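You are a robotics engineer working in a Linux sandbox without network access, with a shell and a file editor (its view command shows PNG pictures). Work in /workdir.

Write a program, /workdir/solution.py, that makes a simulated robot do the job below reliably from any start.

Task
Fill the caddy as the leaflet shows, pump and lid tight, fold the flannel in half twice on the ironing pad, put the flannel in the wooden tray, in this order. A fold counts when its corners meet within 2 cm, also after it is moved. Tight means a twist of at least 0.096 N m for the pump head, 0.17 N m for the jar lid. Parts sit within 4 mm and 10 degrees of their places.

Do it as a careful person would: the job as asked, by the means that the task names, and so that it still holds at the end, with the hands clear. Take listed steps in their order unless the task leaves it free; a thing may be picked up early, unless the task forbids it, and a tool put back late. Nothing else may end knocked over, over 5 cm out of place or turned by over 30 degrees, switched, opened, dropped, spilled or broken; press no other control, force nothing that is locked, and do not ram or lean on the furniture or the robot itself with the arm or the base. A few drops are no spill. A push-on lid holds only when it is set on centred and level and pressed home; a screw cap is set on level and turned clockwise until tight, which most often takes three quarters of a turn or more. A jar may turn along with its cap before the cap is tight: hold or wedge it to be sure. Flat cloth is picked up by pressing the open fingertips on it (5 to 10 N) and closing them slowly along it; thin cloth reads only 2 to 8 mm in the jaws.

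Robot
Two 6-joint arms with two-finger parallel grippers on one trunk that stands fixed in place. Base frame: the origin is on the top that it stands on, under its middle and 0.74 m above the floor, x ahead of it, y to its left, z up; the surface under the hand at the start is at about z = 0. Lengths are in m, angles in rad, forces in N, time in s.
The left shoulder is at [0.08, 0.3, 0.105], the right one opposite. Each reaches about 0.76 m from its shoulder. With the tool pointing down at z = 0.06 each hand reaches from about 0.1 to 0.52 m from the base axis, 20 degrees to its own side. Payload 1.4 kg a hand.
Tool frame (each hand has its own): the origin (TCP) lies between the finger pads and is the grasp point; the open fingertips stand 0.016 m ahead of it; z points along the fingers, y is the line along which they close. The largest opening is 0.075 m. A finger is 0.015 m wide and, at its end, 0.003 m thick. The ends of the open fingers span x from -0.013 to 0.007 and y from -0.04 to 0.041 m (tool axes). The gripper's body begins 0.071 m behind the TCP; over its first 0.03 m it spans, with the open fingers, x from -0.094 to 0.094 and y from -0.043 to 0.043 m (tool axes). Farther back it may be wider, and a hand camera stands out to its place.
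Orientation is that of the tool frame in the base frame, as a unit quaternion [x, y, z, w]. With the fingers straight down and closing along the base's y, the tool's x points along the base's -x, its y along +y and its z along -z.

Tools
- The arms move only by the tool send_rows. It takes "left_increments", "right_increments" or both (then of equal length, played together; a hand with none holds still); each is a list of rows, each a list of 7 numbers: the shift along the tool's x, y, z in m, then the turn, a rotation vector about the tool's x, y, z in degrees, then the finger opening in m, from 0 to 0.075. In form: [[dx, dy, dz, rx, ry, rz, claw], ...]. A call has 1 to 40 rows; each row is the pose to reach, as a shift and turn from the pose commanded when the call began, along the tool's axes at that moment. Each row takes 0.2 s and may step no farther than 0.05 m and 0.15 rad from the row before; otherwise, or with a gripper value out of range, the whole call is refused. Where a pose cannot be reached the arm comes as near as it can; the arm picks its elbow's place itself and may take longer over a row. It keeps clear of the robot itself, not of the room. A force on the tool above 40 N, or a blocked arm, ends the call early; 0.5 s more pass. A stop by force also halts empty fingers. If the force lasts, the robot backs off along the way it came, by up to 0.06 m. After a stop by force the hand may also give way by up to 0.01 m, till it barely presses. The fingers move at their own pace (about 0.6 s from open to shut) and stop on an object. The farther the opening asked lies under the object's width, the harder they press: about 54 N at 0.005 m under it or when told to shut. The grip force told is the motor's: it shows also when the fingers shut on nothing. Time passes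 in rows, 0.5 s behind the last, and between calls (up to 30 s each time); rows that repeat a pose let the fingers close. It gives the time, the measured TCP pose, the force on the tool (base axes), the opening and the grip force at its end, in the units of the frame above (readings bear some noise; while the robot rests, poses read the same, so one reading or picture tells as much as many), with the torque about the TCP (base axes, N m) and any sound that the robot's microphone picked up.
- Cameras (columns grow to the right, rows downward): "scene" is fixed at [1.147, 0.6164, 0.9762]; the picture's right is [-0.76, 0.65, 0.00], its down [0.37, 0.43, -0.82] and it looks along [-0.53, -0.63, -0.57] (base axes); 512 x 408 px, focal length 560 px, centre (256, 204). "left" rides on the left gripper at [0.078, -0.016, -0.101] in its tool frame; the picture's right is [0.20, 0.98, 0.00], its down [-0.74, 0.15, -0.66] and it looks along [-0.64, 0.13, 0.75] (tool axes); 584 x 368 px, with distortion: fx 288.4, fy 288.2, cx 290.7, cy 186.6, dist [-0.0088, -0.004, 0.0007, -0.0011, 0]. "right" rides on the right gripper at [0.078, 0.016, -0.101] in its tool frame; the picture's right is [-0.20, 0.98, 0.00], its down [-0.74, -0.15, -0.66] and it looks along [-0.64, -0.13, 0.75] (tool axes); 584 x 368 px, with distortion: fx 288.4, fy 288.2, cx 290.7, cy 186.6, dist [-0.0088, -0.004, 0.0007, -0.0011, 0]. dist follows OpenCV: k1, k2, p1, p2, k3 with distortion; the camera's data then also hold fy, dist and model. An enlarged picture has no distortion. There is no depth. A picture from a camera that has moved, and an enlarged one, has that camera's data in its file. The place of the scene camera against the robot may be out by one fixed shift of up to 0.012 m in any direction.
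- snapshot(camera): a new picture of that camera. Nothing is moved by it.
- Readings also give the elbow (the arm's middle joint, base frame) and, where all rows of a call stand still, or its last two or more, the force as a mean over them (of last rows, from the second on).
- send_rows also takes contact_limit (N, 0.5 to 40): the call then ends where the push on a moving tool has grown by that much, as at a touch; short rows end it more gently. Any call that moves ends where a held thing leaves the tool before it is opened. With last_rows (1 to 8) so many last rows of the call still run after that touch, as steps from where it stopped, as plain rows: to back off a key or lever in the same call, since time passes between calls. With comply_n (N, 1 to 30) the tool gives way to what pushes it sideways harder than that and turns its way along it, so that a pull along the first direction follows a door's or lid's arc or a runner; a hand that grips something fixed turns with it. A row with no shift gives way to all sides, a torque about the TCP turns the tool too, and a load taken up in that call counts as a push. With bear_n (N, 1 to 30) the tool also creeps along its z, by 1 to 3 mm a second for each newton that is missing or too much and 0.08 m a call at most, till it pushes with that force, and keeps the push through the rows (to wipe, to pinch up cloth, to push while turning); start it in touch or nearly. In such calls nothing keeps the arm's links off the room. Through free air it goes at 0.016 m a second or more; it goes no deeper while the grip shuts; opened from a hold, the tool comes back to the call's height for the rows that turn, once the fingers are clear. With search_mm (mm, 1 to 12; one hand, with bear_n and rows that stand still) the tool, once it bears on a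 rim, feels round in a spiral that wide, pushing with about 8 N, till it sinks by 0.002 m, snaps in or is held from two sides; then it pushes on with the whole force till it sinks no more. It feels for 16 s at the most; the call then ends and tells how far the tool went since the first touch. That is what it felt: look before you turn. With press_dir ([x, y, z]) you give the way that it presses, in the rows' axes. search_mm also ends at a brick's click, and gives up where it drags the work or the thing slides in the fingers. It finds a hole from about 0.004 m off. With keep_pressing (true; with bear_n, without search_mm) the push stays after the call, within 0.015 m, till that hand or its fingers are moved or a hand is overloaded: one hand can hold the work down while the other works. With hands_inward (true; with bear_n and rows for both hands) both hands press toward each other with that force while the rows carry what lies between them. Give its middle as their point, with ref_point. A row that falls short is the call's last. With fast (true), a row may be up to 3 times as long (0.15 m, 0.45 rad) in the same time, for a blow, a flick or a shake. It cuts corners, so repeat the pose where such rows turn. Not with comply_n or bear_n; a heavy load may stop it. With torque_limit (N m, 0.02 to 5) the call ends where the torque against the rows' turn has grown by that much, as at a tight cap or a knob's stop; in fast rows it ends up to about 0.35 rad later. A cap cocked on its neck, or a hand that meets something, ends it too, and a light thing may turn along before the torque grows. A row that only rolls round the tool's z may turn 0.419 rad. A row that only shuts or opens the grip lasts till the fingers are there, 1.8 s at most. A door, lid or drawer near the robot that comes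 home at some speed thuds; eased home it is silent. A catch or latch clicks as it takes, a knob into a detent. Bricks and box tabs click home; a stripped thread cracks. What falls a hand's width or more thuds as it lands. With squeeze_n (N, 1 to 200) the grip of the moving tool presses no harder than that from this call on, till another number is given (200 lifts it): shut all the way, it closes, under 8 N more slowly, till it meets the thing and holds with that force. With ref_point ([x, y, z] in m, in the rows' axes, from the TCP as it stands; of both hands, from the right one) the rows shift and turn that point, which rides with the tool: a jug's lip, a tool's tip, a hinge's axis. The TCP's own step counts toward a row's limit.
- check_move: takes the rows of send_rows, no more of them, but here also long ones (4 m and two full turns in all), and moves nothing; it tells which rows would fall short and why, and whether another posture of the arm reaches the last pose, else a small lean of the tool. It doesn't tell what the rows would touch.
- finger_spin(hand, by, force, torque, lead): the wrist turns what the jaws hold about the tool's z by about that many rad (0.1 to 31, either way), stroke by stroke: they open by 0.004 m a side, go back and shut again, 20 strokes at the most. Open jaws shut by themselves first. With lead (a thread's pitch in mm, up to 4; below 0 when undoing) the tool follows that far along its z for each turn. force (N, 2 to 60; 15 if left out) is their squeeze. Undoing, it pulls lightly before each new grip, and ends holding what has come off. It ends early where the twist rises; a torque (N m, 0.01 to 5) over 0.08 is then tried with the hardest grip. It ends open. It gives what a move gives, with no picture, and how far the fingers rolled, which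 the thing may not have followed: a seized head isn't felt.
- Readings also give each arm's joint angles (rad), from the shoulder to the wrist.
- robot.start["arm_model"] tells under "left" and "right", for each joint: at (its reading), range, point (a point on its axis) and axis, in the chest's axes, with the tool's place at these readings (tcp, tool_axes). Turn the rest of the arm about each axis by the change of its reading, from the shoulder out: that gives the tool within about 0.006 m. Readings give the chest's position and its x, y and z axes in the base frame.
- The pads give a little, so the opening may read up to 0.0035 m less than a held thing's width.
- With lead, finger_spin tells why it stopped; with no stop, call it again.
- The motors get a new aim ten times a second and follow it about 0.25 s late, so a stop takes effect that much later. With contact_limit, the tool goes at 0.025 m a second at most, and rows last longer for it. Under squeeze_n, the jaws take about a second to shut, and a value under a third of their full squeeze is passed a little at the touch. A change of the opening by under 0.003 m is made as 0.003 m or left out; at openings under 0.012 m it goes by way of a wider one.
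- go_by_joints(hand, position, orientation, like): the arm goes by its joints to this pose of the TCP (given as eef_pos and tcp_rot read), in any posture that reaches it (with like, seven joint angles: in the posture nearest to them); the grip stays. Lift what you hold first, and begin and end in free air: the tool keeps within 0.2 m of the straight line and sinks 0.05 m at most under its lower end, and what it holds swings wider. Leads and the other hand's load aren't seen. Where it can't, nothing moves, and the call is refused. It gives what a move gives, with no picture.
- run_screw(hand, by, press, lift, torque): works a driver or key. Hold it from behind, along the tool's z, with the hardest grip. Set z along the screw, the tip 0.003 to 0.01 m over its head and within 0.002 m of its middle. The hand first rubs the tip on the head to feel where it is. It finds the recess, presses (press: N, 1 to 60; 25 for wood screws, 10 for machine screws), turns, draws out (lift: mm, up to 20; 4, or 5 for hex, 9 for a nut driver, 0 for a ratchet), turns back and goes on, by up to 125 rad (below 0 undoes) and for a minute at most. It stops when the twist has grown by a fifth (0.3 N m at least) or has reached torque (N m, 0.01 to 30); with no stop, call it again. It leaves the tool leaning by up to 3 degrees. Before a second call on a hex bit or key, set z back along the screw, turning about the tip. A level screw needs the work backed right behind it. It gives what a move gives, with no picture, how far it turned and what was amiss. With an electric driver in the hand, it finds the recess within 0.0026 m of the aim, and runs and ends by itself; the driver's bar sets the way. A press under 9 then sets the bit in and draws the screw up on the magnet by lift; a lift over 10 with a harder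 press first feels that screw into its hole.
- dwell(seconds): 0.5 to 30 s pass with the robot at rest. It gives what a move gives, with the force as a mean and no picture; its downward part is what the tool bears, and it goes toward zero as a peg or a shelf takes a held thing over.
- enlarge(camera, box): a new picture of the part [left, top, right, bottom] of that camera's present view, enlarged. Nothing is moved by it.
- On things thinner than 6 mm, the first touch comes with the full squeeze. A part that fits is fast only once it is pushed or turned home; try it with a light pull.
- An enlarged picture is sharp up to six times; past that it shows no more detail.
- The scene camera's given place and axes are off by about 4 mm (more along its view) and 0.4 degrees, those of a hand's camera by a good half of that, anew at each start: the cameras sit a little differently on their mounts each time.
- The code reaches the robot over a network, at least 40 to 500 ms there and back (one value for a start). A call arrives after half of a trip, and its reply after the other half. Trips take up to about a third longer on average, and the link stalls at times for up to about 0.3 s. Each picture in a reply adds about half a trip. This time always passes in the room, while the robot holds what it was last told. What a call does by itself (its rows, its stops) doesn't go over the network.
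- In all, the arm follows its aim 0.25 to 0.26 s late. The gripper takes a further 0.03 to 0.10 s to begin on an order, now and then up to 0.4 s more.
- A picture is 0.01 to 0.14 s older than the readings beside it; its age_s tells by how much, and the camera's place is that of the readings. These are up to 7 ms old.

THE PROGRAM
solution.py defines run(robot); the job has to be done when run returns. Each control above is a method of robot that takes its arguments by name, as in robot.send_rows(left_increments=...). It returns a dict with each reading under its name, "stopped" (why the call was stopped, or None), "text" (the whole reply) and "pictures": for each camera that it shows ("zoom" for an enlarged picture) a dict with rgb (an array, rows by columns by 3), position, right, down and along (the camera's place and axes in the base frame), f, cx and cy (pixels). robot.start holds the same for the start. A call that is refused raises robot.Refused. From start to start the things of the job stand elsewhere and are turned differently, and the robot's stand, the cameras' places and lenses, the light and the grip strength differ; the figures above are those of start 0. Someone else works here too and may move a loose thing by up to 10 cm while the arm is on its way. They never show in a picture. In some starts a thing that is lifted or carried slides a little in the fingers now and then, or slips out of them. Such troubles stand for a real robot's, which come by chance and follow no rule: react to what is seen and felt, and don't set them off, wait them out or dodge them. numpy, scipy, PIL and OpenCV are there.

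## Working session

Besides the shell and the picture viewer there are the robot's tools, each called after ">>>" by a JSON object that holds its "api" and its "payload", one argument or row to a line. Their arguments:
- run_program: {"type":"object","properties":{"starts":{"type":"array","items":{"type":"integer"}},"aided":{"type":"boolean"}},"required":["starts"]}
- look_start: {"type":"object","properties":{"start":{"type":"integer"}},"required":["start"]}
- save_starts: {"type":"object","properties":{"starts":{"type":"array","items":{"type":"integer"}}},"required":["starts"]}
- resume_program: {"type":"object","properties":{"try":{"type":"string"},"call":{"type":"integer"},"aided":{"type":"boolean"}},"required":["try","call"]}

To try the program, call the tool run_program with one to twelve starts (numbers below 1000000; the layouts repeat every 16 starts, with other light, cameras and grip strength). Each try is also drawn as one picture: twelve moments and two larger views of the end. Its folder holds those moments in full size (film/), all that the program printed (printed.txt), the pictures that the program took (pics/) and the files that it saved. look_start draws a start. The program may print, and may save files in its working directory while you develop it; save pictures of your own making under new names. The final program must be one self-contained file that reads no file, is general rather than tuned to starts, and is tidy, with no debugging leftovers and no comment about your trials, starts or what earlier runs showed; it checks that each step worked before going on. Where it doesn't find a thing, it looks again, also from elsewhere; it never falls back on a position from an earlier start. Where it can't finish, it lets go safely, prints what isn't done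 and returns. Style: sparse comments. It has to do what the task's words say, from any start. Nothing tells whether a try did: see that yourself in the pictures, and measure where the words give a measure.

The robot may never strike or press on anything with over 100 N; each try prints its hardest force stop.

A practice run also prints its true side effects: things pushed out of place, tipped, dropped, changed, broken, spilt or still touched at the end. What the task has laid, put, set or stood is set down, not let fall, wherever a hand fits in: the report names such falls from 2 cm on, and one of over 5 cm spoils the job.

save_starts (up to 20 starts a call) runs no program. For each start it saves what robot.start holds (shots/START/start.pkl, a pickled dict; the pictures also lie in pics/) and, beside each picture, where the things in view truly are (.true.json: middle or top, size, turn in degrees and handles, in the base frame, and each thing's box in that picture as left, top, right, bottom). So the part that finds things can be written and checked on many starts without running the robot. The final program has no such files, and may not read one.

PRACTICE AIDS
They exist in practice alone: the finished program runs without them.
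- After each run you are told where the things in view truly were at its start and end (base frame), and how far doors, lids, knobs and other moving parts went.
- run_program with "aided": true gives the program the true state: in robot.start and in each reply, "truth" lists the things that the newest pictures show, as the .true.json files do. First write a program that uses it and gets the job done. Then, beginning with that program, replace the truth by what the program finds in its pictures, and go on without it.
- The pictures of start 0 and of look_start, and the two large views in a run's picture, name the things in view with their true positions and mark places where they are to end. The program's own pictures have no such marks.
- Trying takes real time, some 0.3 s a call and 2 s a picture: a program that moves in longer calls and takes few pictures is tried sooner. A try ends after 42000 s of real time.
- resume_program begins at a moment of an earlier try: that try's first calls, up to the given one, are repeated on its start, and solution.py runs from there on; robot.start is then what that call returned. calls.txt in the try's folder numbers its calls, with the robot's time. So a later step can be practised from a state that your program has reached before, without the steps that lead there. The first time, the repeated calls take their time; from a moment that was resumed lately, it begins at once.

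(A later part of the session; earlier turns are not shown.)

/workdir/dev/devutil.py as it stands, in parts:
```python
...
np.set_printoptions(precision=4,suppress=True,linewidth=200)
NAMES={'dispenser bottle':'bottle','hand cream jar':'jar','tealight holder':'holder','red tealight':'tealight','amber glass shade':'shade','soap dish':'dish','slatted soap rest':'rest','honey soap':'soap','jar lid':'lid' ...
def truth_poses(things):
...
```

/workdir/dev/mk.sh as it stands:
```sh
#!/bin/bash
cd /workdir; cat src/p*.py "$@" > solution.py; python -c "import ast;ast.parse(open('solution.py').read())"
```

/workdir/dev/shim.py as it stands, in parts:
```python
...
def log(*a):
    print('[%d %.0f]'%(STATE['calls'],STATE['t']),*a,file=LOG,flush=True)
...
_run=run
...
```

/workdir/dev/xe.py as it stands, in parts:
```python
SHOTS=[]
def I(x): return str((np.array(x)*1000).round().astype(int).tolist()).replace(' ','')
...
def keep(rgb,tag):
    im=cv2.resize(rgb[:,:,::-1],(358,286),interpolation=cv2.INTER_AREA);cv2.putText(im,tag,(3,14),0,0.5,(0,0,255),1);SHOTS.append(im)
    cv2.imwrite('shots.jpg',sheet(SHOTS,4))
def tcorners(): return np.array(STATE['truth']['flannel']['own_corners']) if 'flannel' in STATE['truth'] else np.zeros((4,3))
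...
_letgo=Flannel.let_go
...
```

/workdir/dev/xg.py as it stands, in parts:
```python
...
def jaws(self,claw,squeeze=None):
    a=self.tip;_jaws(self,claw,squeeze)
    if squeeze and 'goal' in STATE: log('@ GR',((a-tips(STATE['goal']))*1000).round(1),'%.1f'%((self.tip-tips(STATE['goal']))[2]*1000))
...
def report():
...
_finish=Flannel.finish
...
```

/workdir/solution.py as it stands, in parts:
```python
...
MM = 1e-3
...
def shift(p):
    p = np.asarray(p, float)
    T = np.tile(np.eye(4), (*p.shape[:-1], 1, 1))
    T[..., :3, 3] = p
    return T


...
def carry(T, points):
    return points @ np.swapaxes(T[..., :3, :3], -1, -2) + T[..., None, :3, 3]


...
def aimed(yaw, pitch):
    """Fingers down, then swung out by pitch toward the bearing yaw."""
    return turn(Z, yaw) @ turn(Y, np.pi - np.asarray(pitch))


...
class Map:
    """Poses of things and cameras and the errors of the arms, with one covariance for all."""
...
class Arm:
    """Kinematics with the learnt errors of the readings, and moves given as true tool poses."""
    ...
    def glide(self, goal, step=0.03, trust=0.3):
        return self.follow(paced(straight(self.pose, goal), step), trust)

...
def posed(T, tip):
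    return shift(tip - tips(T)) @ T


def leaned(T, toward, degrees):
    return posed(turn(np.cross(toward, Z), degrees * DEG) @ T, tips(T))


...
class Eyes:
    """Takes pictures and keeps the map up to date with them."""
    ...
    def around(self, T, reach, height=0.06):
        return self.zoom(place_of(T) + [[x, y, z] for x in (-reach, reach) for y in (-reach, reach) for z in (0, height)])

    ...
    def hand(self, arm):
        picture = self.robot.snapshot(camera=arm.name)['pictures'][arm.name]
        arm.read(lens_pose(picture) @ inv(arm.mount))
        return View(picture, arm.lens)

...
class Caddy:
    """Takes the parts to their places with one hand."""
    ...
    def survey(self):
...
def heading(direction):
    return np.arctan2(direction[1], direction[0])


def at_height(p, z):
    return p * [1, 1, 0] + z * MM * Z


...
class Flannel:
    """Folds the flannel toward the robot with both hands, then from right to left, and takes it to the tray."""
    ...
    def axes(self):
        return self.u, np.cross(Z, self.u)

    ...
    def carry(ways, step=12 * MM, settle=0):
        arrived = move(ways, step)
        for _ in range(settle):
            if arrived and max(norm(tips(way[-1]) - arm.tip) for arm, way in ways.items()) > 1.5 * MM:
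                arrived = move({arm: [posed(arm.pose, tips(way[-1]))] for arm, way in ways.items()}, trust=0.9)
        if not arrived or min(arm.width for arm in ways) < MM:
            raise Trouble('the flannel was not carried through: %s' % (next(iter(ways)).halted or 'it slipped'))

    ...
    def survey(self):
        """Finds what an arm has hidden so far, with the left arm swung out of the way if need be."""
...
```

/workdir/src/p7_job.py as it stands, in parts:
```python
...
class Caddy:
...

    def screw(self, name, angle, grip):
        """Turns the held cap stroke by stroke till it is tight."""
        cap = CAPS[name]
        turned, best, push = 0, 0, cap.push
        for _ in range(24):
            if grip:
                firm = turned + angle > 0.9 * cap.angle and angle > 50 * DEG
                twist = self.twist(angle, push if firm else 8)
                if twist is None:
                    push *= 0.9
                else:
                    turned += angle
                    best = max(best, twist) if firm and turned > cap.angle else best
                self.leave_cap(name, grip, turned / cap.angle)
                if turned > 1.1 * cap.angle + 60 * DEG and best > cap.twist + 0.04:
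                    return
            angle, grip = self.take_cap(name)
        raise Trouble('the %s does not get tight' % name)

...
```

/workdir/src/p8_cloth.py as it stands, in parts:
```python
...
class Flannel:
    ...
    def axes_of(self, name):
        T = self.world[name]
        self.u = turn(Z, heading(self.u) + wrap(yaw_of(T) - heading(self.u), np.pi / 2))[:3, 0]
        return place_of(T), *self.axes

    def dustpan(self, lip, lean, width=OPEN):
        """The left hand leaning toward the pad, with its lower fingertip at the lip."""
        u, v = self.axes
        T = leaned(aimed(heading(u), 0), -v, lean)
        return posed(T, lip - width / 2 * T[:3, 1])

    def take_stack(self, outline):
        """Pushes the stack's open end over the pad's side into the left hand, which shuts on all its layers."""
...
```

```bash
cd /workdir; cat > dev/xk.py <<'EOF'

START=int(os.getcwd().split('start')[-1]) if 'start' in os.getcwd() else 0
def offs(F):
    c=tcorners();B=np.array(F.axes);return np.array([B@(c[i]-c.mean(0))*[1,-1] for i in(2,1,0,3)])
def spread_(): c=tcorners();return 1000*norm(c[:,None,:2]-c[:,:2],axis=-1).max()
def pushed(F,p):
    view=F.eyes.around(shift(p),.1,.06);keep(view.rgb,'pushed');keep(F.eyes.hand(F.left).rgb,'hand');c=tcorners()[[2,1,0,3]]
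    pad=STATE['truth']['ironing pad'];v=F.axes[1]
    log('@ PU',I((c-pad.get('centre',pad.get('top')))@v-PAD),'z',I(c[:,2]),'%.0f'%spread_())
Flannel.pushed=pushed
_shut=Flannel.shut
def shut(F,lip,lean):
    if KIND=='A':
        F.left.glide(F.dustpan(lip(6.5,15),lean));F.left.jaws(0,40)
    else: _shut(F,lip,lean)
    keep(F.eyes.around(shift(lip(0,0)),.1,.06).rgb,'shut')
    log('@ SH l%d w%.1f'%(lean,F.left.width*1000),I(F.left.tip-lip(0,0)))
Flannel.shut=shut
KIND='ABC'[START%3];OVERHANG=dict(A=0.02,B=0.023,C=0.03)[KIND];LAST=(30,50)[START%2];WALL=(-40,-20)[START//2%2]
def cloth_only(robot):
    world=Map();eyes=Eyes(robot,world);R,L=Arm(robot,'right',world),Arm(robot,'left',world);STATE['cap']=430
    log('@ V',KIND,LAST,WALL);STATE['stage']='flat'
    Caddy(world,eyes,R).survey();F=Flannel(world,eyes,R,L)
    def once(outline):
        del F.to_tray;SHOTS[:]=SHOTS[-1:];before=offs(F);F.take_stack(outline);arm=L;pad,u,v=F.axes_of('pad')
        F.carry({arm:[shift(0.03*Z+0.005*v)@arm.pose]});arm.command=arm.reading
        p0=arm.tip+((pad-arm.tip)@v+0.085)*v
        key=lambda a,z,l:leaned(posed(aimed(heading(u),0),at_height(p0+a*MM*v,z)),-v,l)
        F.carry({arm:[posed(arm.pose,at_height(arm.tip-0.03*v,150)),key(-80,177,45)]},18*MM)
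        F.carry({arm:[key(*k) for k in((-80,137,45),(-45,97,45),(-13,62,LAST),(0,39,LAST))]},11*MM)
        _letgo([arm],0.04,0.05);STATE['stage']='to_tray'
    F.to_tray=once
    _finish(F);log('@ DONE')
def caddy_only(robot):
    STATE['cap']=1300;Flannel.finish=lambda F:report();_run(robot)
experiment=cloth_only if START<120 else caddy_only
EOF
dev/mk.sh dev/devutil.py dev/shim.py dev/xe.py dev/xg.py dev/xk.py; time python dev/sim2.py 0 2>&1 | tail -5; python -m pyflakes solution.py 2>/dev/null | head
```

```text
  File "<string>", line 1792, in install
  File "<string>", line 1738, in put_in
  File "<string>", line 1655, in screw
  File "<string>", line 1690, in leave_cap
TypeError: <lambda>() got an unexpected keyword argument 'touched'
real	0m1.505s
user	0m1.716s
sys	0m0.078s
```

```bash
cd /workdir; cat dev/sim2.py | cut -c1-220 | tail -14
```

```text
def ti(s,m): print(' <%s>'%m,end='');_ti(s,m)
Trouble.__init__=ti
_grasp=Caddy.grasp
def grasp(self,name,grip): rb.wd=PARTS[name].widths[grip.side]*MM-MM;return _grasp(self,name,grip)
Caddy.grasp=grasp
for st in eval(sys.argv[1]+','):
    w,E,R,L=truemap(st);rb=Dry2(w);rb.cmd=R.command;R.robot=rb;t0=time.time();C=Caddy(w,E,R);C.look=lambda *a:[];C.views=lambda *a:[];E.find_nozzle=lambda v:0
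    print(st,end=' ')
    for n,p in PARTS.items():
        if n not in w.things: print(n,'missing',end=' ');w.set(n,seat_of(n),ON_TABLE,p.base);continue
        rb.where=n;rb.low=(1,1)
        try: C.install(n);print(' %s %.2f/%.0f'%(n,rb.low[0],rb.low[1]*1000),end='')
        except Trouble as e: print(' TROUBLE',e,end='');break
    print('  sim %.0f s, cpu %.0f'%(rb.n,time.time()-t0),flush=True)
```

```bash
cd /workdir; sed -i 's/C.look=lambda \*a:\[\]/C.look=lambda *a,**k:[]/' dev/sim2.py; time python dev/sim2.py 0,3,9 2>&1 | tail -5 | cut -c1-400; sed -i 's/^def screw/def screw/' src/p7_job.py; dev/mk.sh dev/devutil.py dev/shim.py dev/xe.py dev/xg.py dev/xk.py
```

```text
0  bottle 0.20/22125,65,135,25,135,65,135!,25,135!,65!,135,25,18, pump 0.08/5 jar 0.21/6110,110,110,110,110!,110!, lid 0.18/0 holder 0.14/8 (spot) dish 0.16/1 rest 0.37/7 tealight 0.22/7 soap 0.38/5 shade 0.30/11  sim 690 s, cpu 10
3  bottle 0.21/22140,75,150,150,60,150!,150!,60,150,28, pump 0.03/5 jar 0.21/6130,135,135,135!,135!, lid 0.09/-1 holder 0.11/8 (spot) dish 0.25/-0 rest 0.37/7 tealight 0.18/7 soap 0.12/5 shade 0.25/11  sim 641 s, cpu 11
9  bottle 0.22/22130,75,135,25,135,65,135!,25,135!,65,135,25, pump 0.03/5 jar 0.27/-2130,140,140,140!,140!, lid 0.13/-1 holder 0.22/8 dish 0.12/5 rest 0.37/7 tealight 0.25/7 soap 0.36/5 shade 0.28/14  sim 641 s, cpu 9
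real	0m30.791s
user	0m32.342s
sys	0m0.254s
```

>>> {"api": "run_program", "payload": {
  "starts": [108,109,110,111,112,113,114,115,116,117,118,119],
  "aided": true
}}

```text
start 108: the program ran to its end; ended at 273 s after 175 calls; force stops 0; side effects: none; picture: runs/043_start108/film.png
truly, at the start (base frame, m): dispenser bottle middle [0.296, -0.75, 0.049], turned 95.0 degrees; hand cream jar middle [0.277, -0.589, 0.021], turned 87.0 degrees; tealight holder middle [0.37, -0.695, 0.017], turned 90.0 degrees; red tealight middle [0.465, -0.555, 0.008], turned 90.0 degrees; amber glass shade middle [0.394, -0.552, 0.028], turned 97.0 degrees; soap dish middle [0.447, -0.75, 0.008], turned -168.0 degrees; slatted soap rest middle [0.285, -0.522, 0.008], turned 90.0 degrees; honey soap middle [0.45, -0.641, 0.011], turned 178.0 degrees; pump head middle [0.285, -0.668, 0.051], turned 82.0 degrees; jar lid middle [0.341, -0.822, 0.007], turned 100.0 degrees; flannel middle [0.309, -0.305, 0.025], its own corners [[0.464, -0.442, 0.026], [0.446, -0.161, 0.027], [0.163, -0.174, 0.025], [0.181, -0.455, 0.025]], 100% lying open; ironing pad top [0.31, -0.306, 0.022], turned 91.0 degrees; wooden tray top [0.226, 0.045, 0.005], turned 119.0 degrees; caddy leaflet middle [-0.034, -0.693, 0.133], turned 90.0 degrees; bamboo caddy middle [0.18, -0.665, 0.009], turned 90.0 degrees; pump block middle [0.279, -0.667, 0.027], turned 82.0 degrees
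truly, at the end (base frame, m): dispenser bottle middle [0.296, -0.75, 0.049], turned 95.0 degrees; hand cream jar middle [0.277, -0.589, 0.021], turned 87.0 degrees; tealight holder middle [0.37, -0.695, 0.017], turned 90.0 degrees; red tealight middle [0.465, -0.555, 0.008], turned 90.0 degrees; amber glass shade middle [0.394, -0.552, 0.028], turned 97.0 degrees; soap dish middle [0.447, -0.75, 0.008], turned -168.0 degrees; slatted soap rest middle [0.285, -0.522, 0.008], turned 90.0 degrees; honey soap middle [0.45, -0.641, 0.011], turned 178.0 degrees; pump head middle [0.285, -0.668, 0.051], turned 82.0 degrees; jar lid middle [0.341, -0.822, 0.007], turned 100.0 degrees; flannel middle [0.217, 0.067, 0.021], its own corners [[0.137, 0.111, 0.018], [0.152, 0.116, 0.016], [0.134, 0.101, 0.008], [0.144, 0.104, 0.033]], 27% lying open; ironing pad top [0.31, -0.311, 0.022], turned 92.0 degrees; wooden tray top [0.224, 0.048, 0.005], turned 119.0 degrees; ironing pad middle [0.31, -0.311, 0.011], turned 92.0 degrees; wooden tray middle [0.224, 0.048, 0.015], turned 119.0 degrees; pump block middle [0.279, -0.667, 0.027], turned 82.0 degrees

start 109: the program ran to its end; ended at 308 s after 172 calls; force stops 0; side effects: none; picture: runs/043_start109/film.png
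truly, at the start (base frame, m): dispenser bottle middle [0.327, -0.731, 0.049], turned 75.0 degrees; hand cream jar middle [0.342, -0.544, 0.021], turned 77.0 degrees; tealight holder middle [0.42, -0.644, 0.017], turned 90.0 degrees; red tealight middle [0.459, -0.579, 0.008], turned 81.0 degrees; amber glass shade middle [0.416, -0.506, 0.028], turned 93.0 degrees; soap dish middle [0.513, -0.672, 0.008], turned 180.0 degrees; slatted soap rest middle [0.335, -0.472, 0.008], turned 90.0 degrees; honey soap middle [0.494, -0.478, 0.011], turned 160.0 degrees; pump head middle [0.348, -0.644, 0.051], turned 77.0 degrees; jar lid middle [0.429, -0.731, 0.007], turned 112.0 degrees; flannel middle [0.327, -0.246, 0.025], its own corners [[0.476, -0.388, 0.026], [0.469, -0.107, 0.027], [0.186, -0.109, 0.025], [0.193, -0.39, 0.025]], 100% lying open; ironing pad top [0.328, -0.247, 0.022], turned 89.0 degrees; wooden tray top [0.328, 0.091, 0.005], turned 60.0 degrees; bamboo caddy middle [0.23, -0.615, 0.009], turned 90.0 degrees; caddy leaflet middle [0.05, -0.693, 0.133], turned 94.0 degrees; pump block middle [0.342, -0.643, 0.027], turned 77.0 degrees
truly, at the end (base frame, m): dispenser bottle middle [0.327, -0.731, 0.049], turned 75.0 degrees; hand cream jar middle [0.342, -0.544, 0.021], turned 77.0 degrees; tealight holder middle [0.42, -0.644, 0.017], turned 90.0 degrees; red tealight middle [0.459, -0.579, 0.008], turned 81.0 degrees; amber glass shade middle [0.416, -0.506, 0.028], turned 93.0 degrees; soap dish middle [0.513, -0.672, 0.008], turned 180.0 degrees; slatted soap rest middle [0.335, -0.472, 0.008], turned 90.0 degrees; honey soap middle [0.494, -0.478, 0.011], turned 160.0 degrees; pump head middle [0.348, -0.644, 0.051], turned 77.0 degrees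; jar lid middle [0.429, -0.731, 0.007], turned 112.0 degrees; flannel middle [0.359, 0.107, 0.019], its own corners [[0.342, 0.198, 0.022], [0.345, 0.197, 0.015], [0.339, 0.191, 0.008], [0.348, 0.188, 0.03]], 27% lying open; ironing pad top [0.328, -0.247, 0.022], turned 89.0 degrees; wooden tray top [0.329, 0.092, 0.005], turned 60.0 degrees; ironing pad middle [0.328, -0.247, 0.011], turned 89.0 degrees; wooden tray middle [0.329, 0.092, 0.015], turned 60.0 degrees; bamboo caddy middle [0.23, -0.615, 0.009], turned 90.0 degrees

start 110: the program ran to its end; ended at 332 s after 173 calls; force stops 0; side effects: none; picture: runs/043_start110/film.png
truly, at the start (base frame, m): dispenser bottle middle [0.34, -0.752, 0.049], turned 106.0 degrees; hand cream jar middle [0.338, -0.577, 0.021], turned 111.0 degrees; tealight holder middle [0.423, -0.645, 0.017], turned 91.0 degrees; red tealight middle [0.419, -0.579, 0.008], turned 81.0 degrees; amber glass shade middle [0.466, -0.486, 0.028], turned 71.0 degrees; soap dish middle [0.498, -0.698, 0.008], turned 174.0 degrees; slatted soap rest middle [0.347, -0.487, 0.008], turned 115.0 degrees; honey soap middle [0.495, -0.581, 0.011], turned -172.0 degrees; pump head middle [0.347, -0.679, 0.051], turned 88.0 degrees; jar lid middle [0.422, -0.748, 0.007], turned 93.0 degrees; flannel middle [0.329, -0.242, 0.025], its own corners [[0.487, -0.376, 0.026], [0.465, -0.096, 0.027], [0.181, -0.113, 0.025], [0.203, -0.394, 0.025]], 100% lying open; ironing pad top [0.331, -0.243, 0.022], turned 92.0 degrees; wooden tray top [0.28, 0.1, 0.005], turned 70.0 degrees; bamboo caddy middle [0.23, -0.615, 0.009], turned 90.0 degrees; pump block middle [0.34, -0.679, 0.027], turned 88.0 degrees; caddy leaflet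 middle [-0.006, -0.641, 0.133], turned 83.0 degrees
truly, at the end (base frame, m): dispenser bottle middle [0.34, -0.752, 0.049], turned 106.0 degrees; hand cream jar middle [0.338, -0.577, 0.021], turned 111.0 degrees; tealight holder middle [0.423, -0.645, 0.017], turned 91.0 degrees; red tealight middle [0.419, -0.579, 0.008], turned 81.0 degrees; amber glass shade middle [0.466, -0.486, 0.028], turned 71.0 degrees; soap dish middle [0.498, -0.698, 0.008], turned 174.0 degrees; slatted soap rest middle [0.347, -0.487, 0.008], turned 115.0 degrees; honey soap middle [0.495, -0.581, 0.011], turned -172.0 degrees; pump head middle [0.347, -0.679, 0.051], turned 88.0 degrees; jar lid middle [0.422, -0.748, 0.007], turned 93.0 degrees; flannel middle [0.309, 0.128, 0.021], its own corners [[0.273, 0.206, 0.014], [0.273, 0.203, 0.008], [0.264, 0.201, 0.008], [0.27, 0.201, 0.06]], 26% lying open; ironing pad top [0.331, -0.248, 0.022], turned 92.0 degrees; wooden tray top [0.28, 0.098, 0.005], turned 70.0 degrees; ironing pad middle [0.331, -0.248, 0.011], turned 92.0 degrees; wooden tray middle [0.28, 0.098, 0.015], turned 70.0 degrees; bamboo caddy middle [0.23, -0.615, 0.009], turned 90.0 degrees

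start 111: the program ran to its end; ended at 251 s after 145 calls; force stops 0; side effects: none; picture: runs/043_start111/film.png
truly, at the start (base frame, m): dispenser bottle middle [0.281, -0.749, 0.049], turned 91.0 degrees; hand cream jar middle [0.273, -0.589, 0.021], turned 89.0 degrees; tealight holder middle [0.364, -0.697, 0.017], turned 86.0 degrees; red tealight middle [0.387, -0.636, 0.008], turned 89.0 degrees; amber glass shade middle [0.378, -0.568, 0.028], turned 98.0 degrees; soap dish middle [0.459, -0.74, 0.008], turned 177.0 degrees; slatted soap rest middle [0.284, -0.525, 0.008], turned 90.0 degrees; honey soap middle [0.449, -0.634, 0.011], turned -171.0 degrees; pump head middle [0.29, -0.666, 0.051], turned 91.0 degrees; jar lid middle [0.372, -0.81, 0.007], turned 58.0 degrees; flannel middle [0.299, -0.311, 0.025], its own corners [[0.455, -0.446, 0.026], [0.435, -0.166, 0.027], [0.152, -0.18, 0.025], [0.171, -0.461, 0.025]], 100% lying open; ironing pad top [0.3, -0.312, 0.022], turned 92.0 degrees; wooden tray top [0.211, 0.019, 0.005], turned 111.0 degrees; caddy leaflet middle [0.008, -0.746, 0.133], turned 91.0 degrees; bamboo caddy middle [0.18, -0.665, 0.009], turned 90.0 degrees; pump block middle [0.283, -0.666, 0.027], turned 91.0 degrees
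truly, at the end (base frame, m): dispenser bottle middle [0.281, -0.749, 0.049], turned 91.0 degrees; hand cream jar middle [0.273, -0.589, 0.021], turned 89.0 degrees; tealight holder middle [0.364, -0.697, 0.017], turned 86.0 degrees; red tealight middle [0.387, -0.636, 0.008], turned 89.0 degrees; amber glass shade middle [0.378, -0.568, 0.028], turned 98.0 degrees; soap dish middle [0.459, -0.74, 0.008], turned 177.0 degrees; slatted soap rest middle [0.284, -0.525, 0.008], turned 90.0 degrees; honey soap middle [0.449, -0.634, 0.011], turned -171.0 degrees; pump head middle [0.29, -0.666, 0.051], turned 91.0 degrees; jar lid middle [0.372, -0.81, 0.007], turned 58.0 degrees; flannel middle [0.208, 0.054, 0.021], its own corners [[0.124, 0.092, 0.021], [0.13, 0.094, 0.015], [0.13, 0.093, 0.008], [0.132, 0.09, 0.029]], 26% lying open; ironing pad top [0.3, -0.315, 0.022], turned 92.0 degrees; wooden tray top [0.211, 0.019, 0.005], turned 111.0 degrees; ironing pad middle [0.3, -0.315, 0.011], turned 92.0 degrees; wooden tray middle [0.211, 0.019, 0.015], turned 111.0 degrees; pump block middle [0.283, -0.666, 0.027], turned 91.0 degrees

start 112: the program ran to its end; ended at 270 s after 148 calls; force stops 0; side effects: none; picture: runs/043_start112/film.png
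truly, at the start (base frame, m): dispenser bottle middle [0.331, -0.718, 0.049], turned 115.0 degrees; hand cream jar middle [0.336, -0.536, 0.021], turned 95.0 degrees; tealight holder middle [0.423, -0.653, 0.017], turned 89.0 degrees; red tealight middle [0.422, -0.572, 0.008], turned 62.0 degrees; amber glass shade middle [0.423, -0.491, 0.028], turned 89.0 degrees; soap dish middle [0.496, -0.669, 0.008], turned -173.0 degrees; slatted soap rest middle [0.335, -0.472, 0.008], turned 90.0 degrees; honey soap middle [0.495, -0.511, 0.011], turned 171.0 degrees; pump head middle [0.351, -0.62, 0.051], turned 95.0 degrees; jar lid middle [0.415, -0.771, 0.007], turned 91.0 degrees; flannel middle [0.324, -0.249, 0.025], its own corners [[0.48, -0.384, 0.026], [0.459, -0.103, 0.027], [0.176, -0.119, 0.025], [0.197, -0.4, 0.025]], 100% lying open; ironing pad top [0.325, -0.25, 0.022], turned 92.0 degrees; bamboo caddy middle [0.23, -0.615, 0.009], turned 90.0 degrees; caddy leaflet middle [0.059, -0.654, 0.133], turned 90.0 degrees; pump block middle [0.344, -0.621, 0.027], turned 95.0 degrees; wooden tray middle [0.231, 0.061, 0.015], turned 82.0 degrees
truly, at the end (base frame, m): dispenser bottle middle [0.331, -0.718, 0.049], turned 115.0 degrees; hand cream jar middle [0.336, -0.536, 0.021], turned 95.0 degrees; tealight holder middle [0.423, -0.653, 0.017], turned 89.0 degrees; red tealight middle [0.422, -0.572, 0.008], turned 62.0 degrees; amber glass shade middle [0.423, -0.491, 0.028], turned 89.0 degrees; soap dish middle [0.496, -0.669, 0.008], turned -173.0 degrees; slatted soap rest middle [0.335, -0.472, 0.008], turned 90.0 degrees; honey soap middle [0.495, -0.511, 0.011], turned 171.0 degrees; pump head middle [0.351, -0.62, 0.051], turned 95.0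 degrees; jar lid middle [0.415, -0.771, 0.007], turned 91.0 degrees; flannel middle [0.243, 0.086, 0.021], its own corners [[0.208, 0.166, 0.026], [0.206, 0.166, 0.018], [0.207, 0.164, 0.008], [0.204, 0.153, 0.027]], 26% lying open; ironing pad top [0.325, -0.25, 0.022], turned 92.0 degrees; wooden tray top [0.232, 0.062, 0.005], turned 81.0 degrees; ironing pad middle [0.325, -0.25, 0.011], turned 92.0 degrees; wooden tray middle [0.232, 0.062, 0.015], turned 81.0 degrees; bamboo caddy middle [0.23, -0.615, 0.009], turned 90.0 degrees

start 113: the program ran to its end; ended at 356 s after 206 calls; force stops 0; side effects: none; picture: runs/043_start113/film.png
truly, at the start (base frame, m): dispenser bottle middle [0.283, -0.778, 0.049], turned 113.0 degrees; hand cream jar middle [0.275, -0.604, 0.021], turned 82.0 degrees; tealight holder middle [0.37, -0.695, 0.017], turned 90.0 degrees; red tealight middle [0.434, -0.636, 0.008], turned 73.0 degrees; amber glass shade middle [0.367, -0.556, 0.028], turned 75.0 degrees; soap dish middle [0.455, -0.785, 0.008], turned 179.0 degrees; slatted soap rest middle [0.285, -0.522, 0.008], turned 90.0 degrees; honey soap middle [0.448, -0.557, 0.011], turned -158.0 degrees; pump head middle [0.301, -0.697, 0.051], turned 98.0 degrees; jar lid middle [0.382, -0.774, 0.007], turned 91.0 degrees; flannel middle [0.297, -0.3, 0.025], its own corners [[0.462, -0.425, 0.026], [0.424, -0.146, 0.027], [0.142, -0.18, 0.025], [0.181, -0.459, 0.025]], 100% lying open; ironing pad top [0.299, -0.301, 0.022], turned 95.0 degrees; wooden tray top [0.23, 0.028, 0.005], turned 89.0 degrees; bamboo caddy middle [0.18, -0.665, 0.009], turned 90.0 degrees; caddy leaflet middle [-0.06, -0.607, 0.133], turned 81.0 degrees; pump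 block middle [0.295, -0.698, 0.027], turned 98.0 degrees
truly, at the end (base frame, m): dispenser bottle middle [0.283, -0.778, 0.049], turned 113.0 degrees; hand cream jar middle [0.275, -0.604, 0.021], turned 82.0 degrees; tealight holder middle [0.37, -0.695, 0.017], turned 90.0 degrees; red tealight middle [0.434, -0.636, 0.008], turned 73.0 degrees; amber glass shade middle [0.367, -0.556, 0.028], turned 75.0 degrees; soap dish middle [0.455, -0.785, 0.008], turned 179.0 degrees; slatted soap rest middle [0.285, -0.522, 0.008], turned 90.0 degrees; honey soap middle [0.448, -0.557, 0.011], turned -158.0 degrees; pump head middle [0.301, -0.697, 0.051], turned 98.0 degrees; jar lid middle [0.382, -0.774, 0.007], turned 91.0 degrees; flannel middle [0.233, 0.06, 0.027], its own corners [[0.155, 0.112, 0.009], [0.176, 0.097, 0.008], [0.167, 0.07, 0.008], [0.166, 0.124, 0.028]], 24% lying open; ironing pad top [0.299, -0.303, 0.022], turned 96.0 degrees; wooden tray top [0.23, 0.028, 0.005], turned 89.0 degrees; ironing pad middle [0.299, -0.303, 0.011], turned 96.0 degrees; wooden tray middle [0.23, 0.028, 0.015], turned 89.0 degrees; bamboo caddy middle [0.18, -0.665, 0.009], turned 90.0 degrees

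start 114: the program ran to its end; ended at 357 s after 222 calls; force stops 1, the hardest at 40 N; side effects: none; picture: runs/043_start114/film.png
truly, at the start (base frame, m): dispenser bottle middle [0.325, -0.729, 0.049], turned 102.0 degrees; hand cream jar middle [0.349, -0.558, 0.021], turned 85.0 degrees; tealight holder middle [0.42, -0.645, 0.017], turned 90.0 degrees; red tealight middle [0.42, -0.585, 0.008], turned 90.0 degrees; amber glass shade middle [0.433, -0.519, 0.028], turned 72.0 degrees; soap dish middle [0.504, -0.678, 0.008], turned 171.0 degrees; slatted soap rest middle [0.344, -0.487, 0.008], turned 85.0 degrees; honey soap middle [0.51, -0.549, 0.011], turned -178.0 degrees; pump head middle [0.345, -0.637, 0.051], turned 105.0 degrees; jar lid middle [0.416, -0.758, 0.007], turned 69.0 degrees; flannel middle [0.319, -0.263, 0.025], its own corners [[0.473, -0.4, 0.026], [0.458, -0.119, 0.027], [0.174, -0.13, 0.025], [0.19, -0.411, 0.025]], 100% lying open; ironing pad top [0.321, -0.264, 0.022], turned 91.0 degrees; wooden tray top [0.23, 0.053, 0.005], turned 79.0 degrees; bamboo caddy middle [0.23, -0.615, 0.009], turned 90.0 degrees; pump block middle [0.339, -0.638, 0.027], turned 105.0 degrees; caddy leaflet middle [-0.012, -0.643, 0.133], turned 91.0 degrees
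truly, at the end (base frame, m): dispenser bottle middle [0.325, -0.729, 0.049], turned 102.0 degrees; hand cream jar middle [0.349, -0.558, 0.021], turned 85.0 degrees; tealight holder middle [0.42, -0.645, 0.017], turned 90.0 degrees; red tealight middle [0.42, -0.585, 0.008], turned 90.0 degrees; amber glass shade middle [0.433, -0.519, 0.028], turned 72.0 degrees; soap dish middle [0.504, -0.678, 0.008], turned 171.0 degrees; slatted soap rest middle [0.344, -0.487, 0.008], turned 85.0 degrees; honey soap middle [0.51, -0.549, 0.011], turned -178.0 degrees; pump head middle [0.345, -0.637, 0.051], turned 105.0 degrees; jar lid middle [0.416, -0.758, 0.007], turned 69.0 degrees; flannel middle [0.244, 0.084, 0.021], its own corners [[0.209, 0.158, 0.01], [0.214, 0.152, 0.008], [0.211, 0.147, 0.008], [0.222, 0.156, 0.023]], 26% lying open; ironing pad top [0.321, -0.28, 0.022], turned 92.0 degrees; wooden tray top [0.23, 0.053, 0.005], turned 79.0 degrees; wooden tray middle [0.23, 0.053, 0.015], turned 79.0 degrees; ironing pad middle [0.321, -0.28, 0.011], turned 92.0 degrees; bamboo caddy middle [0.23, -0.615, 0.009], turned 90.0 degrees
h
    raise Trouble(reason)
<run_path>.Trouble: the left hand gets no hold of the flannel

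start 115: the program ran to its end; ended at 229 s after 149 calls; force stops 0; side effects: none; picture: runs/043_start115/film.png
truly, at the start (base frame, m): dispenser bottle middle [0.351, -0.719, 0.049], turned 86.0 degrees; hand cream jar middle [0.326, -0.539, 0.021], turned 94.0 degrees; tealight holder middle [0.42, -0.645, 0.017], turned 90.0 degrees; red tealight middle [0.42, -0.585, 0.008], turned 90.0 degrees; amber glass shade middle [0.429, -0.517, 0.028], turned 86.0 degrees; soap dish middle [0.497, -0.669, 0.008], turned 178.0 degrees; slatted soap rest middle [0.345, -0.467, 0.008], turned 88.0 degrees; honey soap middle [0.505, -0.552, 0.011], turned 168.0 degrees; pump head middle [0.342, -0.618, 0.051], turned 81.0 degrees; jar lid middle [0.448, -0.753, 0.007], turned 89.0 degrees; flannel middle [0.293, -0.262, 0.025], its own corners [[0.444, -0.402, 0.026], [0.434, -0.121, 0.027], [0.15, -0.127, 0.025], [0.16, -0.408, 0.025]], 100% lying open; ironing pad top [0.294, -0.263, 0.022], turned 90.0 degrees; wooden tray top [0.255, 0.064, 0.005], turned 81.0 degrees; bamboo caddy middle [0.23, -0.615, 0.009], turned 90.0 degrees; pump block middle [0.336, -0.617, 0.027], turned 81.0 degrees; caddy leaflet middle [-0.015, -0.64, 0.133], turned 81.0 degrees
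truly, at the end (base frame, m): dispenser bottle middle [0.351, -0.719, 0.049], turned 86.0 degrees; hand cream jar middle [0.326, -0.539, 0.021], turned 94.0 degrees; tealight holder middle [0.42, -0.645, 0.017], turned 90.0 degrees; red tealight middle [0.42, -0.585, 0.008], turned 90.0 degrees; amber glass shade middle [0.429, -0.517, 0.028], turned 86.0 degrees; soap dish middle [0.497, -0.669, 0.008], turned 178.0 degrees; slatted soap rest middle [0.345, -0.467, 0.008], turned 88.0 degrees; honey soap middle [0.505, -0.552, 0.011], turned 168.0 degrees; pump head middle [0.342, -0.618, 0.051], turned 81.0 degrees; jar lid middle [0.448, -0.753, 0.007], turned 89.0 degrees; flannel middle [0.272, 0.1, 0.021], its own corners [[0.226, 0.171, 0.029], [0.228, 0.17, 0.019], [0.226, 0.171, 0.008], [0.229, 0.174, 0.036]], 25% lying open; ironing pad top [0.294, -0.264, 0.022], turned 90.0 degrees; wooden tray top [0.255, 0.066, 0.005], turned 80.0 degrees; ironing pad middle [0.294, -0.264, 0.011], turned 90.0 degrees; wooden tray middle [0.255, 0.066, 0.015], turned 80.0 degrees; bamboo caddy middle [0.23, -0.615, 0.009], turned 90.0 degrees

start 116: the program ran to its end; ended at 260 s after 151 calls; force stops 0; side effects: none; picture: runs/043_start116/film.png
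truly, at the start (base frame, m): dispenser bottle middle [0.33, -0.739, 0.049], turned 98.0 degrees; hand cream jar middle [0.321, -0.55, 0.021], turned 84.0 degrees; tealight holder middle [0.414, -0.646, 0.017], turned 94.0 degrees; red tealight middle [0.411, -0.562, 0.008], turned 96.0 degrees; amber glass shade middle [0.42, -0.48, 0.028], turned 79.0 degrees; soap dish middle [0.501, -0.695, 0.008], turned 161.0 degrees; slatted soap rest middle [0.335, -0.472, 0.008], turned 90.0 degrees; honey soap middle [0.505, -0.492, 0.011], turned -162.0 degrees; pump head middle [0.339, -0.631, 0.051], turned 87.0 degrees; jar lid middle [0.413, -0.769, 0.007], turned 82.0 degrees; flannel middle [0.31, -0.254, 0.025], its own corners [[0.457, -0.399, 0.026], [0.455, -0.118, 0.027], [0.172, -0.114, 0.025], [0.173, -0.396, 0.025]], 100% lying open; ironing pad top [0.311, -0.255, 0.022], turned 88.0 degrees; wooden tray top [0.363, 0.072, 0.005], turned 78.0 degrees; bamboo caddy middle [0.23, -0.615, 0.009], turned 90.0 degrees; caddy leaflet middle [0.022, -0.671, 0.133], turned 99.0 degrees; pump block middle [0.333, -0.63, 0.027], turned 87.0 degrees
truly, at the end (base frame, m): dispenser bottle middle [0.33, -0.739, 0.049], turned 98.0 degrees; hand cream jar middle [0.321, -0.55, 0.021], turned 84.0 degrees; tealight holder middle [0.414, -0.646, 0.017], turned 94.0 degrees; red tealight middle [0.411, -0.562, 0.008], turned 96.0 degrees; amber glass shade middle [0.42, -0.48, 0.028], turned 79.0 degrees; soap dish middle [0.501, -0.695, 0.008], turned 161.0 degrees; slatted soap rest middle [0.335, -0.472, 0.008], turned 90.0 degrees; honey soap middle [0.505, -0.492, 0.011], turned -162.0 degrees; pump head middle [0.339, -0.631, 0.051], turned 87.0 degrees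; jar lid middle [0.413, -0.769, 0.007], turned 82.0 degrees; flannel middle [0.376, 0.097, 0.02], its own corners [[0.346, 0.177, 0.023], [0.343, 0.178, 0.018], [0.343, 0.178, 0.008], [0.343, 0.167, 0.031]], 26% lying open; ironing pad top [0.311, -0.255, 0.022], turned 88.0 degrees; wooden tray top [0.363, 0.072, 0.005], turned 78.0 degrees; ironing pad middle [0.311, -0.255, 0.011], turned 88.0 degrees; wooden tray middle [0.363, 0.072, 0.015], turned 78.0 degrees; bamboo caddy middle [0.23, -0.615, 0.009], turned 90.0 degrees

start 117: the program ran to its end; ended at 215 s after 145 calls; force stops 0; side effects: none; picture: runs/043_start117/film.png
truly, at the start (base frame, m): dispenser bottle middle [0.344, -0.704, 0.049], turned 110.0 degrees; hand cream jar middle [0.33, -0.542, 0.021], turned 86.0 degrees; tealight holder middle [0.422, -0.648, 0.017], turned 89.0 degrees; red tealight middle [0.437, -0.567, 0.008], turned 52.0 degrees; amber glass shade middle [0.429, -0.47, 0.028], turned 73.0 degrees; soap dish middle [0.502, -0.695, 0.008], turned -170.0 degrees; slatted soap rest middle [0.338, -0.457, 0.008], turned 84.0 degrees; honey soap middle [0.513, -0.497, 0.011], turned 167.0 degrees; pump head middle [0.348, -0.619, 0.051], turned 93.0 degrees; jar lid middle [0.423, -0.746, 0.007], turned 97.0 degrees; flannel middle [0.309, -0.246, 0.025], its own corners [[0.465, -0.381, 0.026], [0.446, -0.101, 0.027], [0.162, -0.115, 0.025], [0.181, -0.396, 0.025]], 100% lying open; ironing pad top [0.31, -0.247, 0.022], turned 91.0 degrees; wooden tray top [0.295, 0.084, 0.005], turned 77.0 degrees; bamboo caddy middle [0.23, -0.615, 0.009], turned 90.0 degrees; pump block middle [0.342, -0.619, 0.027], turned 93.0 degrees; caddy leaflet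 middle [0.002, -0.656, 0.133], turned 100.0 degrees
truly, at the end (base frame, m): dispenser bottle middle [0.344, -0.704, 0.049], turned 110.0 degrees; hand cream jar middle [0.33, -0.542, 0.021], turned 86.0 degrees; tealight holder middle [0.422, -0.648, 0.017], turned 89.0 degrees; red tealight middle [0.437, -0.567, 0.008], turned 52.0 degrees; amber glass shade middle [0.429, -0.47, 0.028], turned 73.0 degrees; soap dish middle [0.502, -0.695, 0.008], turned -170.0 degrees; slatted soap rest middle [0.338, -0.457, 0.008], turned 84.0 degrees; honey soap middle [0.513, -0.497, 0.011], turned 167.0 degrees; pump head middle [0.348, -0.619, 0.051], turned 93.0 degrees; jar lid middle [0.423, -0.746, 0.007], turned 97.0 degrees; flannel middle [0.307, 0.112, 0.022], its own corners [[0.249, 0.186, 0.008], [0.248, 0.176, 0.008], [0.239, 0.143, 0.015], [0.244, 0.184, 0.029]], 27% lying open; ironing pad top [0.31, -0.255, 0.022], turned 92.0 degrees; wooden tray top [0.296, 0.085, 0.005], turned 77.0 degrees; ironing pad middle [0.31, -0.255, 0.011], turned 92.0 degrees; wooden tray middle [0.296, 0.085, 0.015], turned 77.0 degrees; bamboo caddy middle [0.23, -0.615, 0.009], turned 90.0 degrees

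start 118: the program ran to its end; ended at 222 s after 149 calls; force stops 0; side effects: none; picture: runs/043_start118/film.png
truly, at the start (base frame, m): dispenser bottle middle [0.325, -0.703, 0.049], turned 98.0 degrees; hand cream jar middle [0.335, -0.545, 0.021], turned 90.0 degrees; tealight holder middle [0.416, -0.648, 0.017], turned 94.0 degrees; red tealight middle [0.46, -0.57, 0.008], turned 87.0 degrees; amber glass shade middle [0.431, -0.503, 0.028], turned 94.0 degrees; soap dish middle [0.505, -0.705, 0.008], turned -176.0 degrees; slatted soap rest middle [0.351, -0.48, 0.008], turned 89.0 degrees; honey soap middle [0.505, -0.487, 0.011], turned -163.0 degrees; pump head middle [0.327, -0.621, 0.051], turned 89.0 degrees; jar lid middle [0.415, -0.758, 0.007], turned 102.0 degrees; flannel middle [0.305, -0.259, 0.025], its own corners [[0.457, -0.4, 0.026], [0.447, -0.119, 0.027], [0.163, -0.124, 0.025], [0.173, -0.405, 0.025]], 100% lying open; ironing pad top [0.307, -0.261, 0.022], turned 90.0 degrees; wooden tray top [0.304, 0.09, 0.005], turned 118.0 degrees; bamboo caddy middle [0.23, -0.615, 0.009], turned 90.0 degrees; pump block middle [0.321, -0.621, 0.027], turned 89.0 degrees; caddy leaflet middle [0.065, -0.688, 0.133], turned 89.0 degrees
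truly, at the end (base frame, m): dispenser bottle middle [0.325, -0.703, 0.049], turned 98.0 degrees; hand cream jar middle [0.335, -0.545, 0.021], turned 90.0 degrees; tealight holder middle [0.416, -0.648, 0.017], turned 94.0 degrees; red tealight middle [0.46, -0.57, 0.008], turned 87.0 degrees; amber glass shade middle [0.431, -0.503, 0.028], turned 94.0 degrees; soap dish middle [0.505, -0.705, 0.008], turned -176.0 degrees; slatted soap rest middle [0.351, -0.48, 0.008], turned 89.0 degrees; honey soap middle [0.505, -0.487, 0.011], turned -163.0 degrees; pump head middle [0.327, -0.621, 0.051], turned 89.0 degrees; jar lid middle [0.415, -0.758, 0.007], turned 102.0 degrees; flannel middle [0.306, 0.115, 0.02], its own corners [[0.242, 0.17, 0.021], [0.241, 0.169, 0.016], [0.24, 0.168, 0.008], [0.238, 0.156, 0.027]], 26% lying open; ironing pad top [0.307, -0.26, 0.022], turned 90.0 degrees; wooden tray top [0.304, 0.09, 0.005], turned 118.0 degrees; ironing pad middle [0.307, -0.26, 0.011], turned 90.0 degrees; wooden tray middle [0.304, 0.09, 0.015], turned 118.0 degrees; bamboo caddy middle [0.23, -0.615, 0.009], turned 90.0 degrees

start 119: the program ran to its end; ended at 296 s after 147 calls; force stops 0; side effects: none; picture: runs/043_start119/film.png
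truly, at the start (base frame, m): dispenser bottle middle [0.333, -0.716, 0.049], turned 86.0 degrees; hand cream jar middle [0.352, -0.552, 0.021], turned 91.0 degrees; tealight holder middle [0.409, -0.647, 0.017], turned 85.0 degrees; red tealight middle [0.414, -0.581, 0.008], turned 95.0 degrees; amber glass shade middle [0.431, -0.51, 0.028], turned 100.0 degrees; soap dish middle [0.496, -0.726, 0.008], turned 179.0 degrees; slatted soap rest middle [0.351, -0.488, 0.008], turned 92.0 degrees; honey soap middle [0.514, -0.53, 0.011], turned 173.0 degrees; pump head middle [0.327, -0.627, 0.051], turned 90.0 degrees; jar lid middle [0.41, -0.717, 0.007], turned 90.0 degrees; flannel middle [0.294, -0.261, 0.025], its own corners [[0.449, -0.398, 0.026], [0.432, -0.117, 0.027], [0.149, -0.129, 0.025], [0.165, -0.41, 0.025]], 100% lying open; ironing pad top [0.295, -0.262, 0.022], turned 91.0 degrees; wooden tray top [0.348, 0.072, 0.005], turned 123.0 degrees; bamboo caddy middle [0.23, -0.615, 0.009], turned 90.0 degrees; pump block middle [0.321, -0.627, 0.027], turned 90.0 degrees; caddy leaflet middle [0.011, -0.652, 0.133], turned 90.0 degrees
truly, at the end (base frame, m): dispenser bottle middle [0.333, -0.716, 0.049], turned 86.0 degrees; hand cream jar middle [0.352, -0.552, 0.021], turned 91.0 degrees; tealight holder middle [0.409, -0.647, 0.017], turned 85.0 degrees; red tealight middle [0.414, -0.581, 0.008], turned 95.0 degrees; amber glass shade middle [0.431, -0.51, 0.028], turned 100.0 degrees; soap dish middle [0.496, -0.726, 0.008], turned 179.0 degrees; slatted soap rest middle [0.351, -0.488, 0.008], turned 92.0 degrees; honey soap middle [0.514, -0.53, 0.011], turned 173.0 degrees; pump head middle [0.327, -0.627, 0.051], turned 90.0 degrees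; jar lid middle [0.41, -0.717, 0.007], turned 90.0 degrees; flannel middle [0.338, 0.104, 0.021], its own corners [[0.262, 0.128, 0.053], [0.263, 0.135, 0.03], [0.25, 0.124, 0.011], [0.266, 0.114, 0.047]], 26% lying open; ironing pad top [0.295, -0.263, 0.022], turned 91.0 degrees; wooden tray top [0.348, 0.072, 0.005], turned 123.0 degrees; ironing pad middle [0.295, -0.263, 0.011], turned 91.0 degrees; wooden tray middle [0.348, 0.072, 0.015], turned 123.0 degrees; bamboo caddy middle [0.23, -0.615, 0.009], turned 90.0 degrees
```

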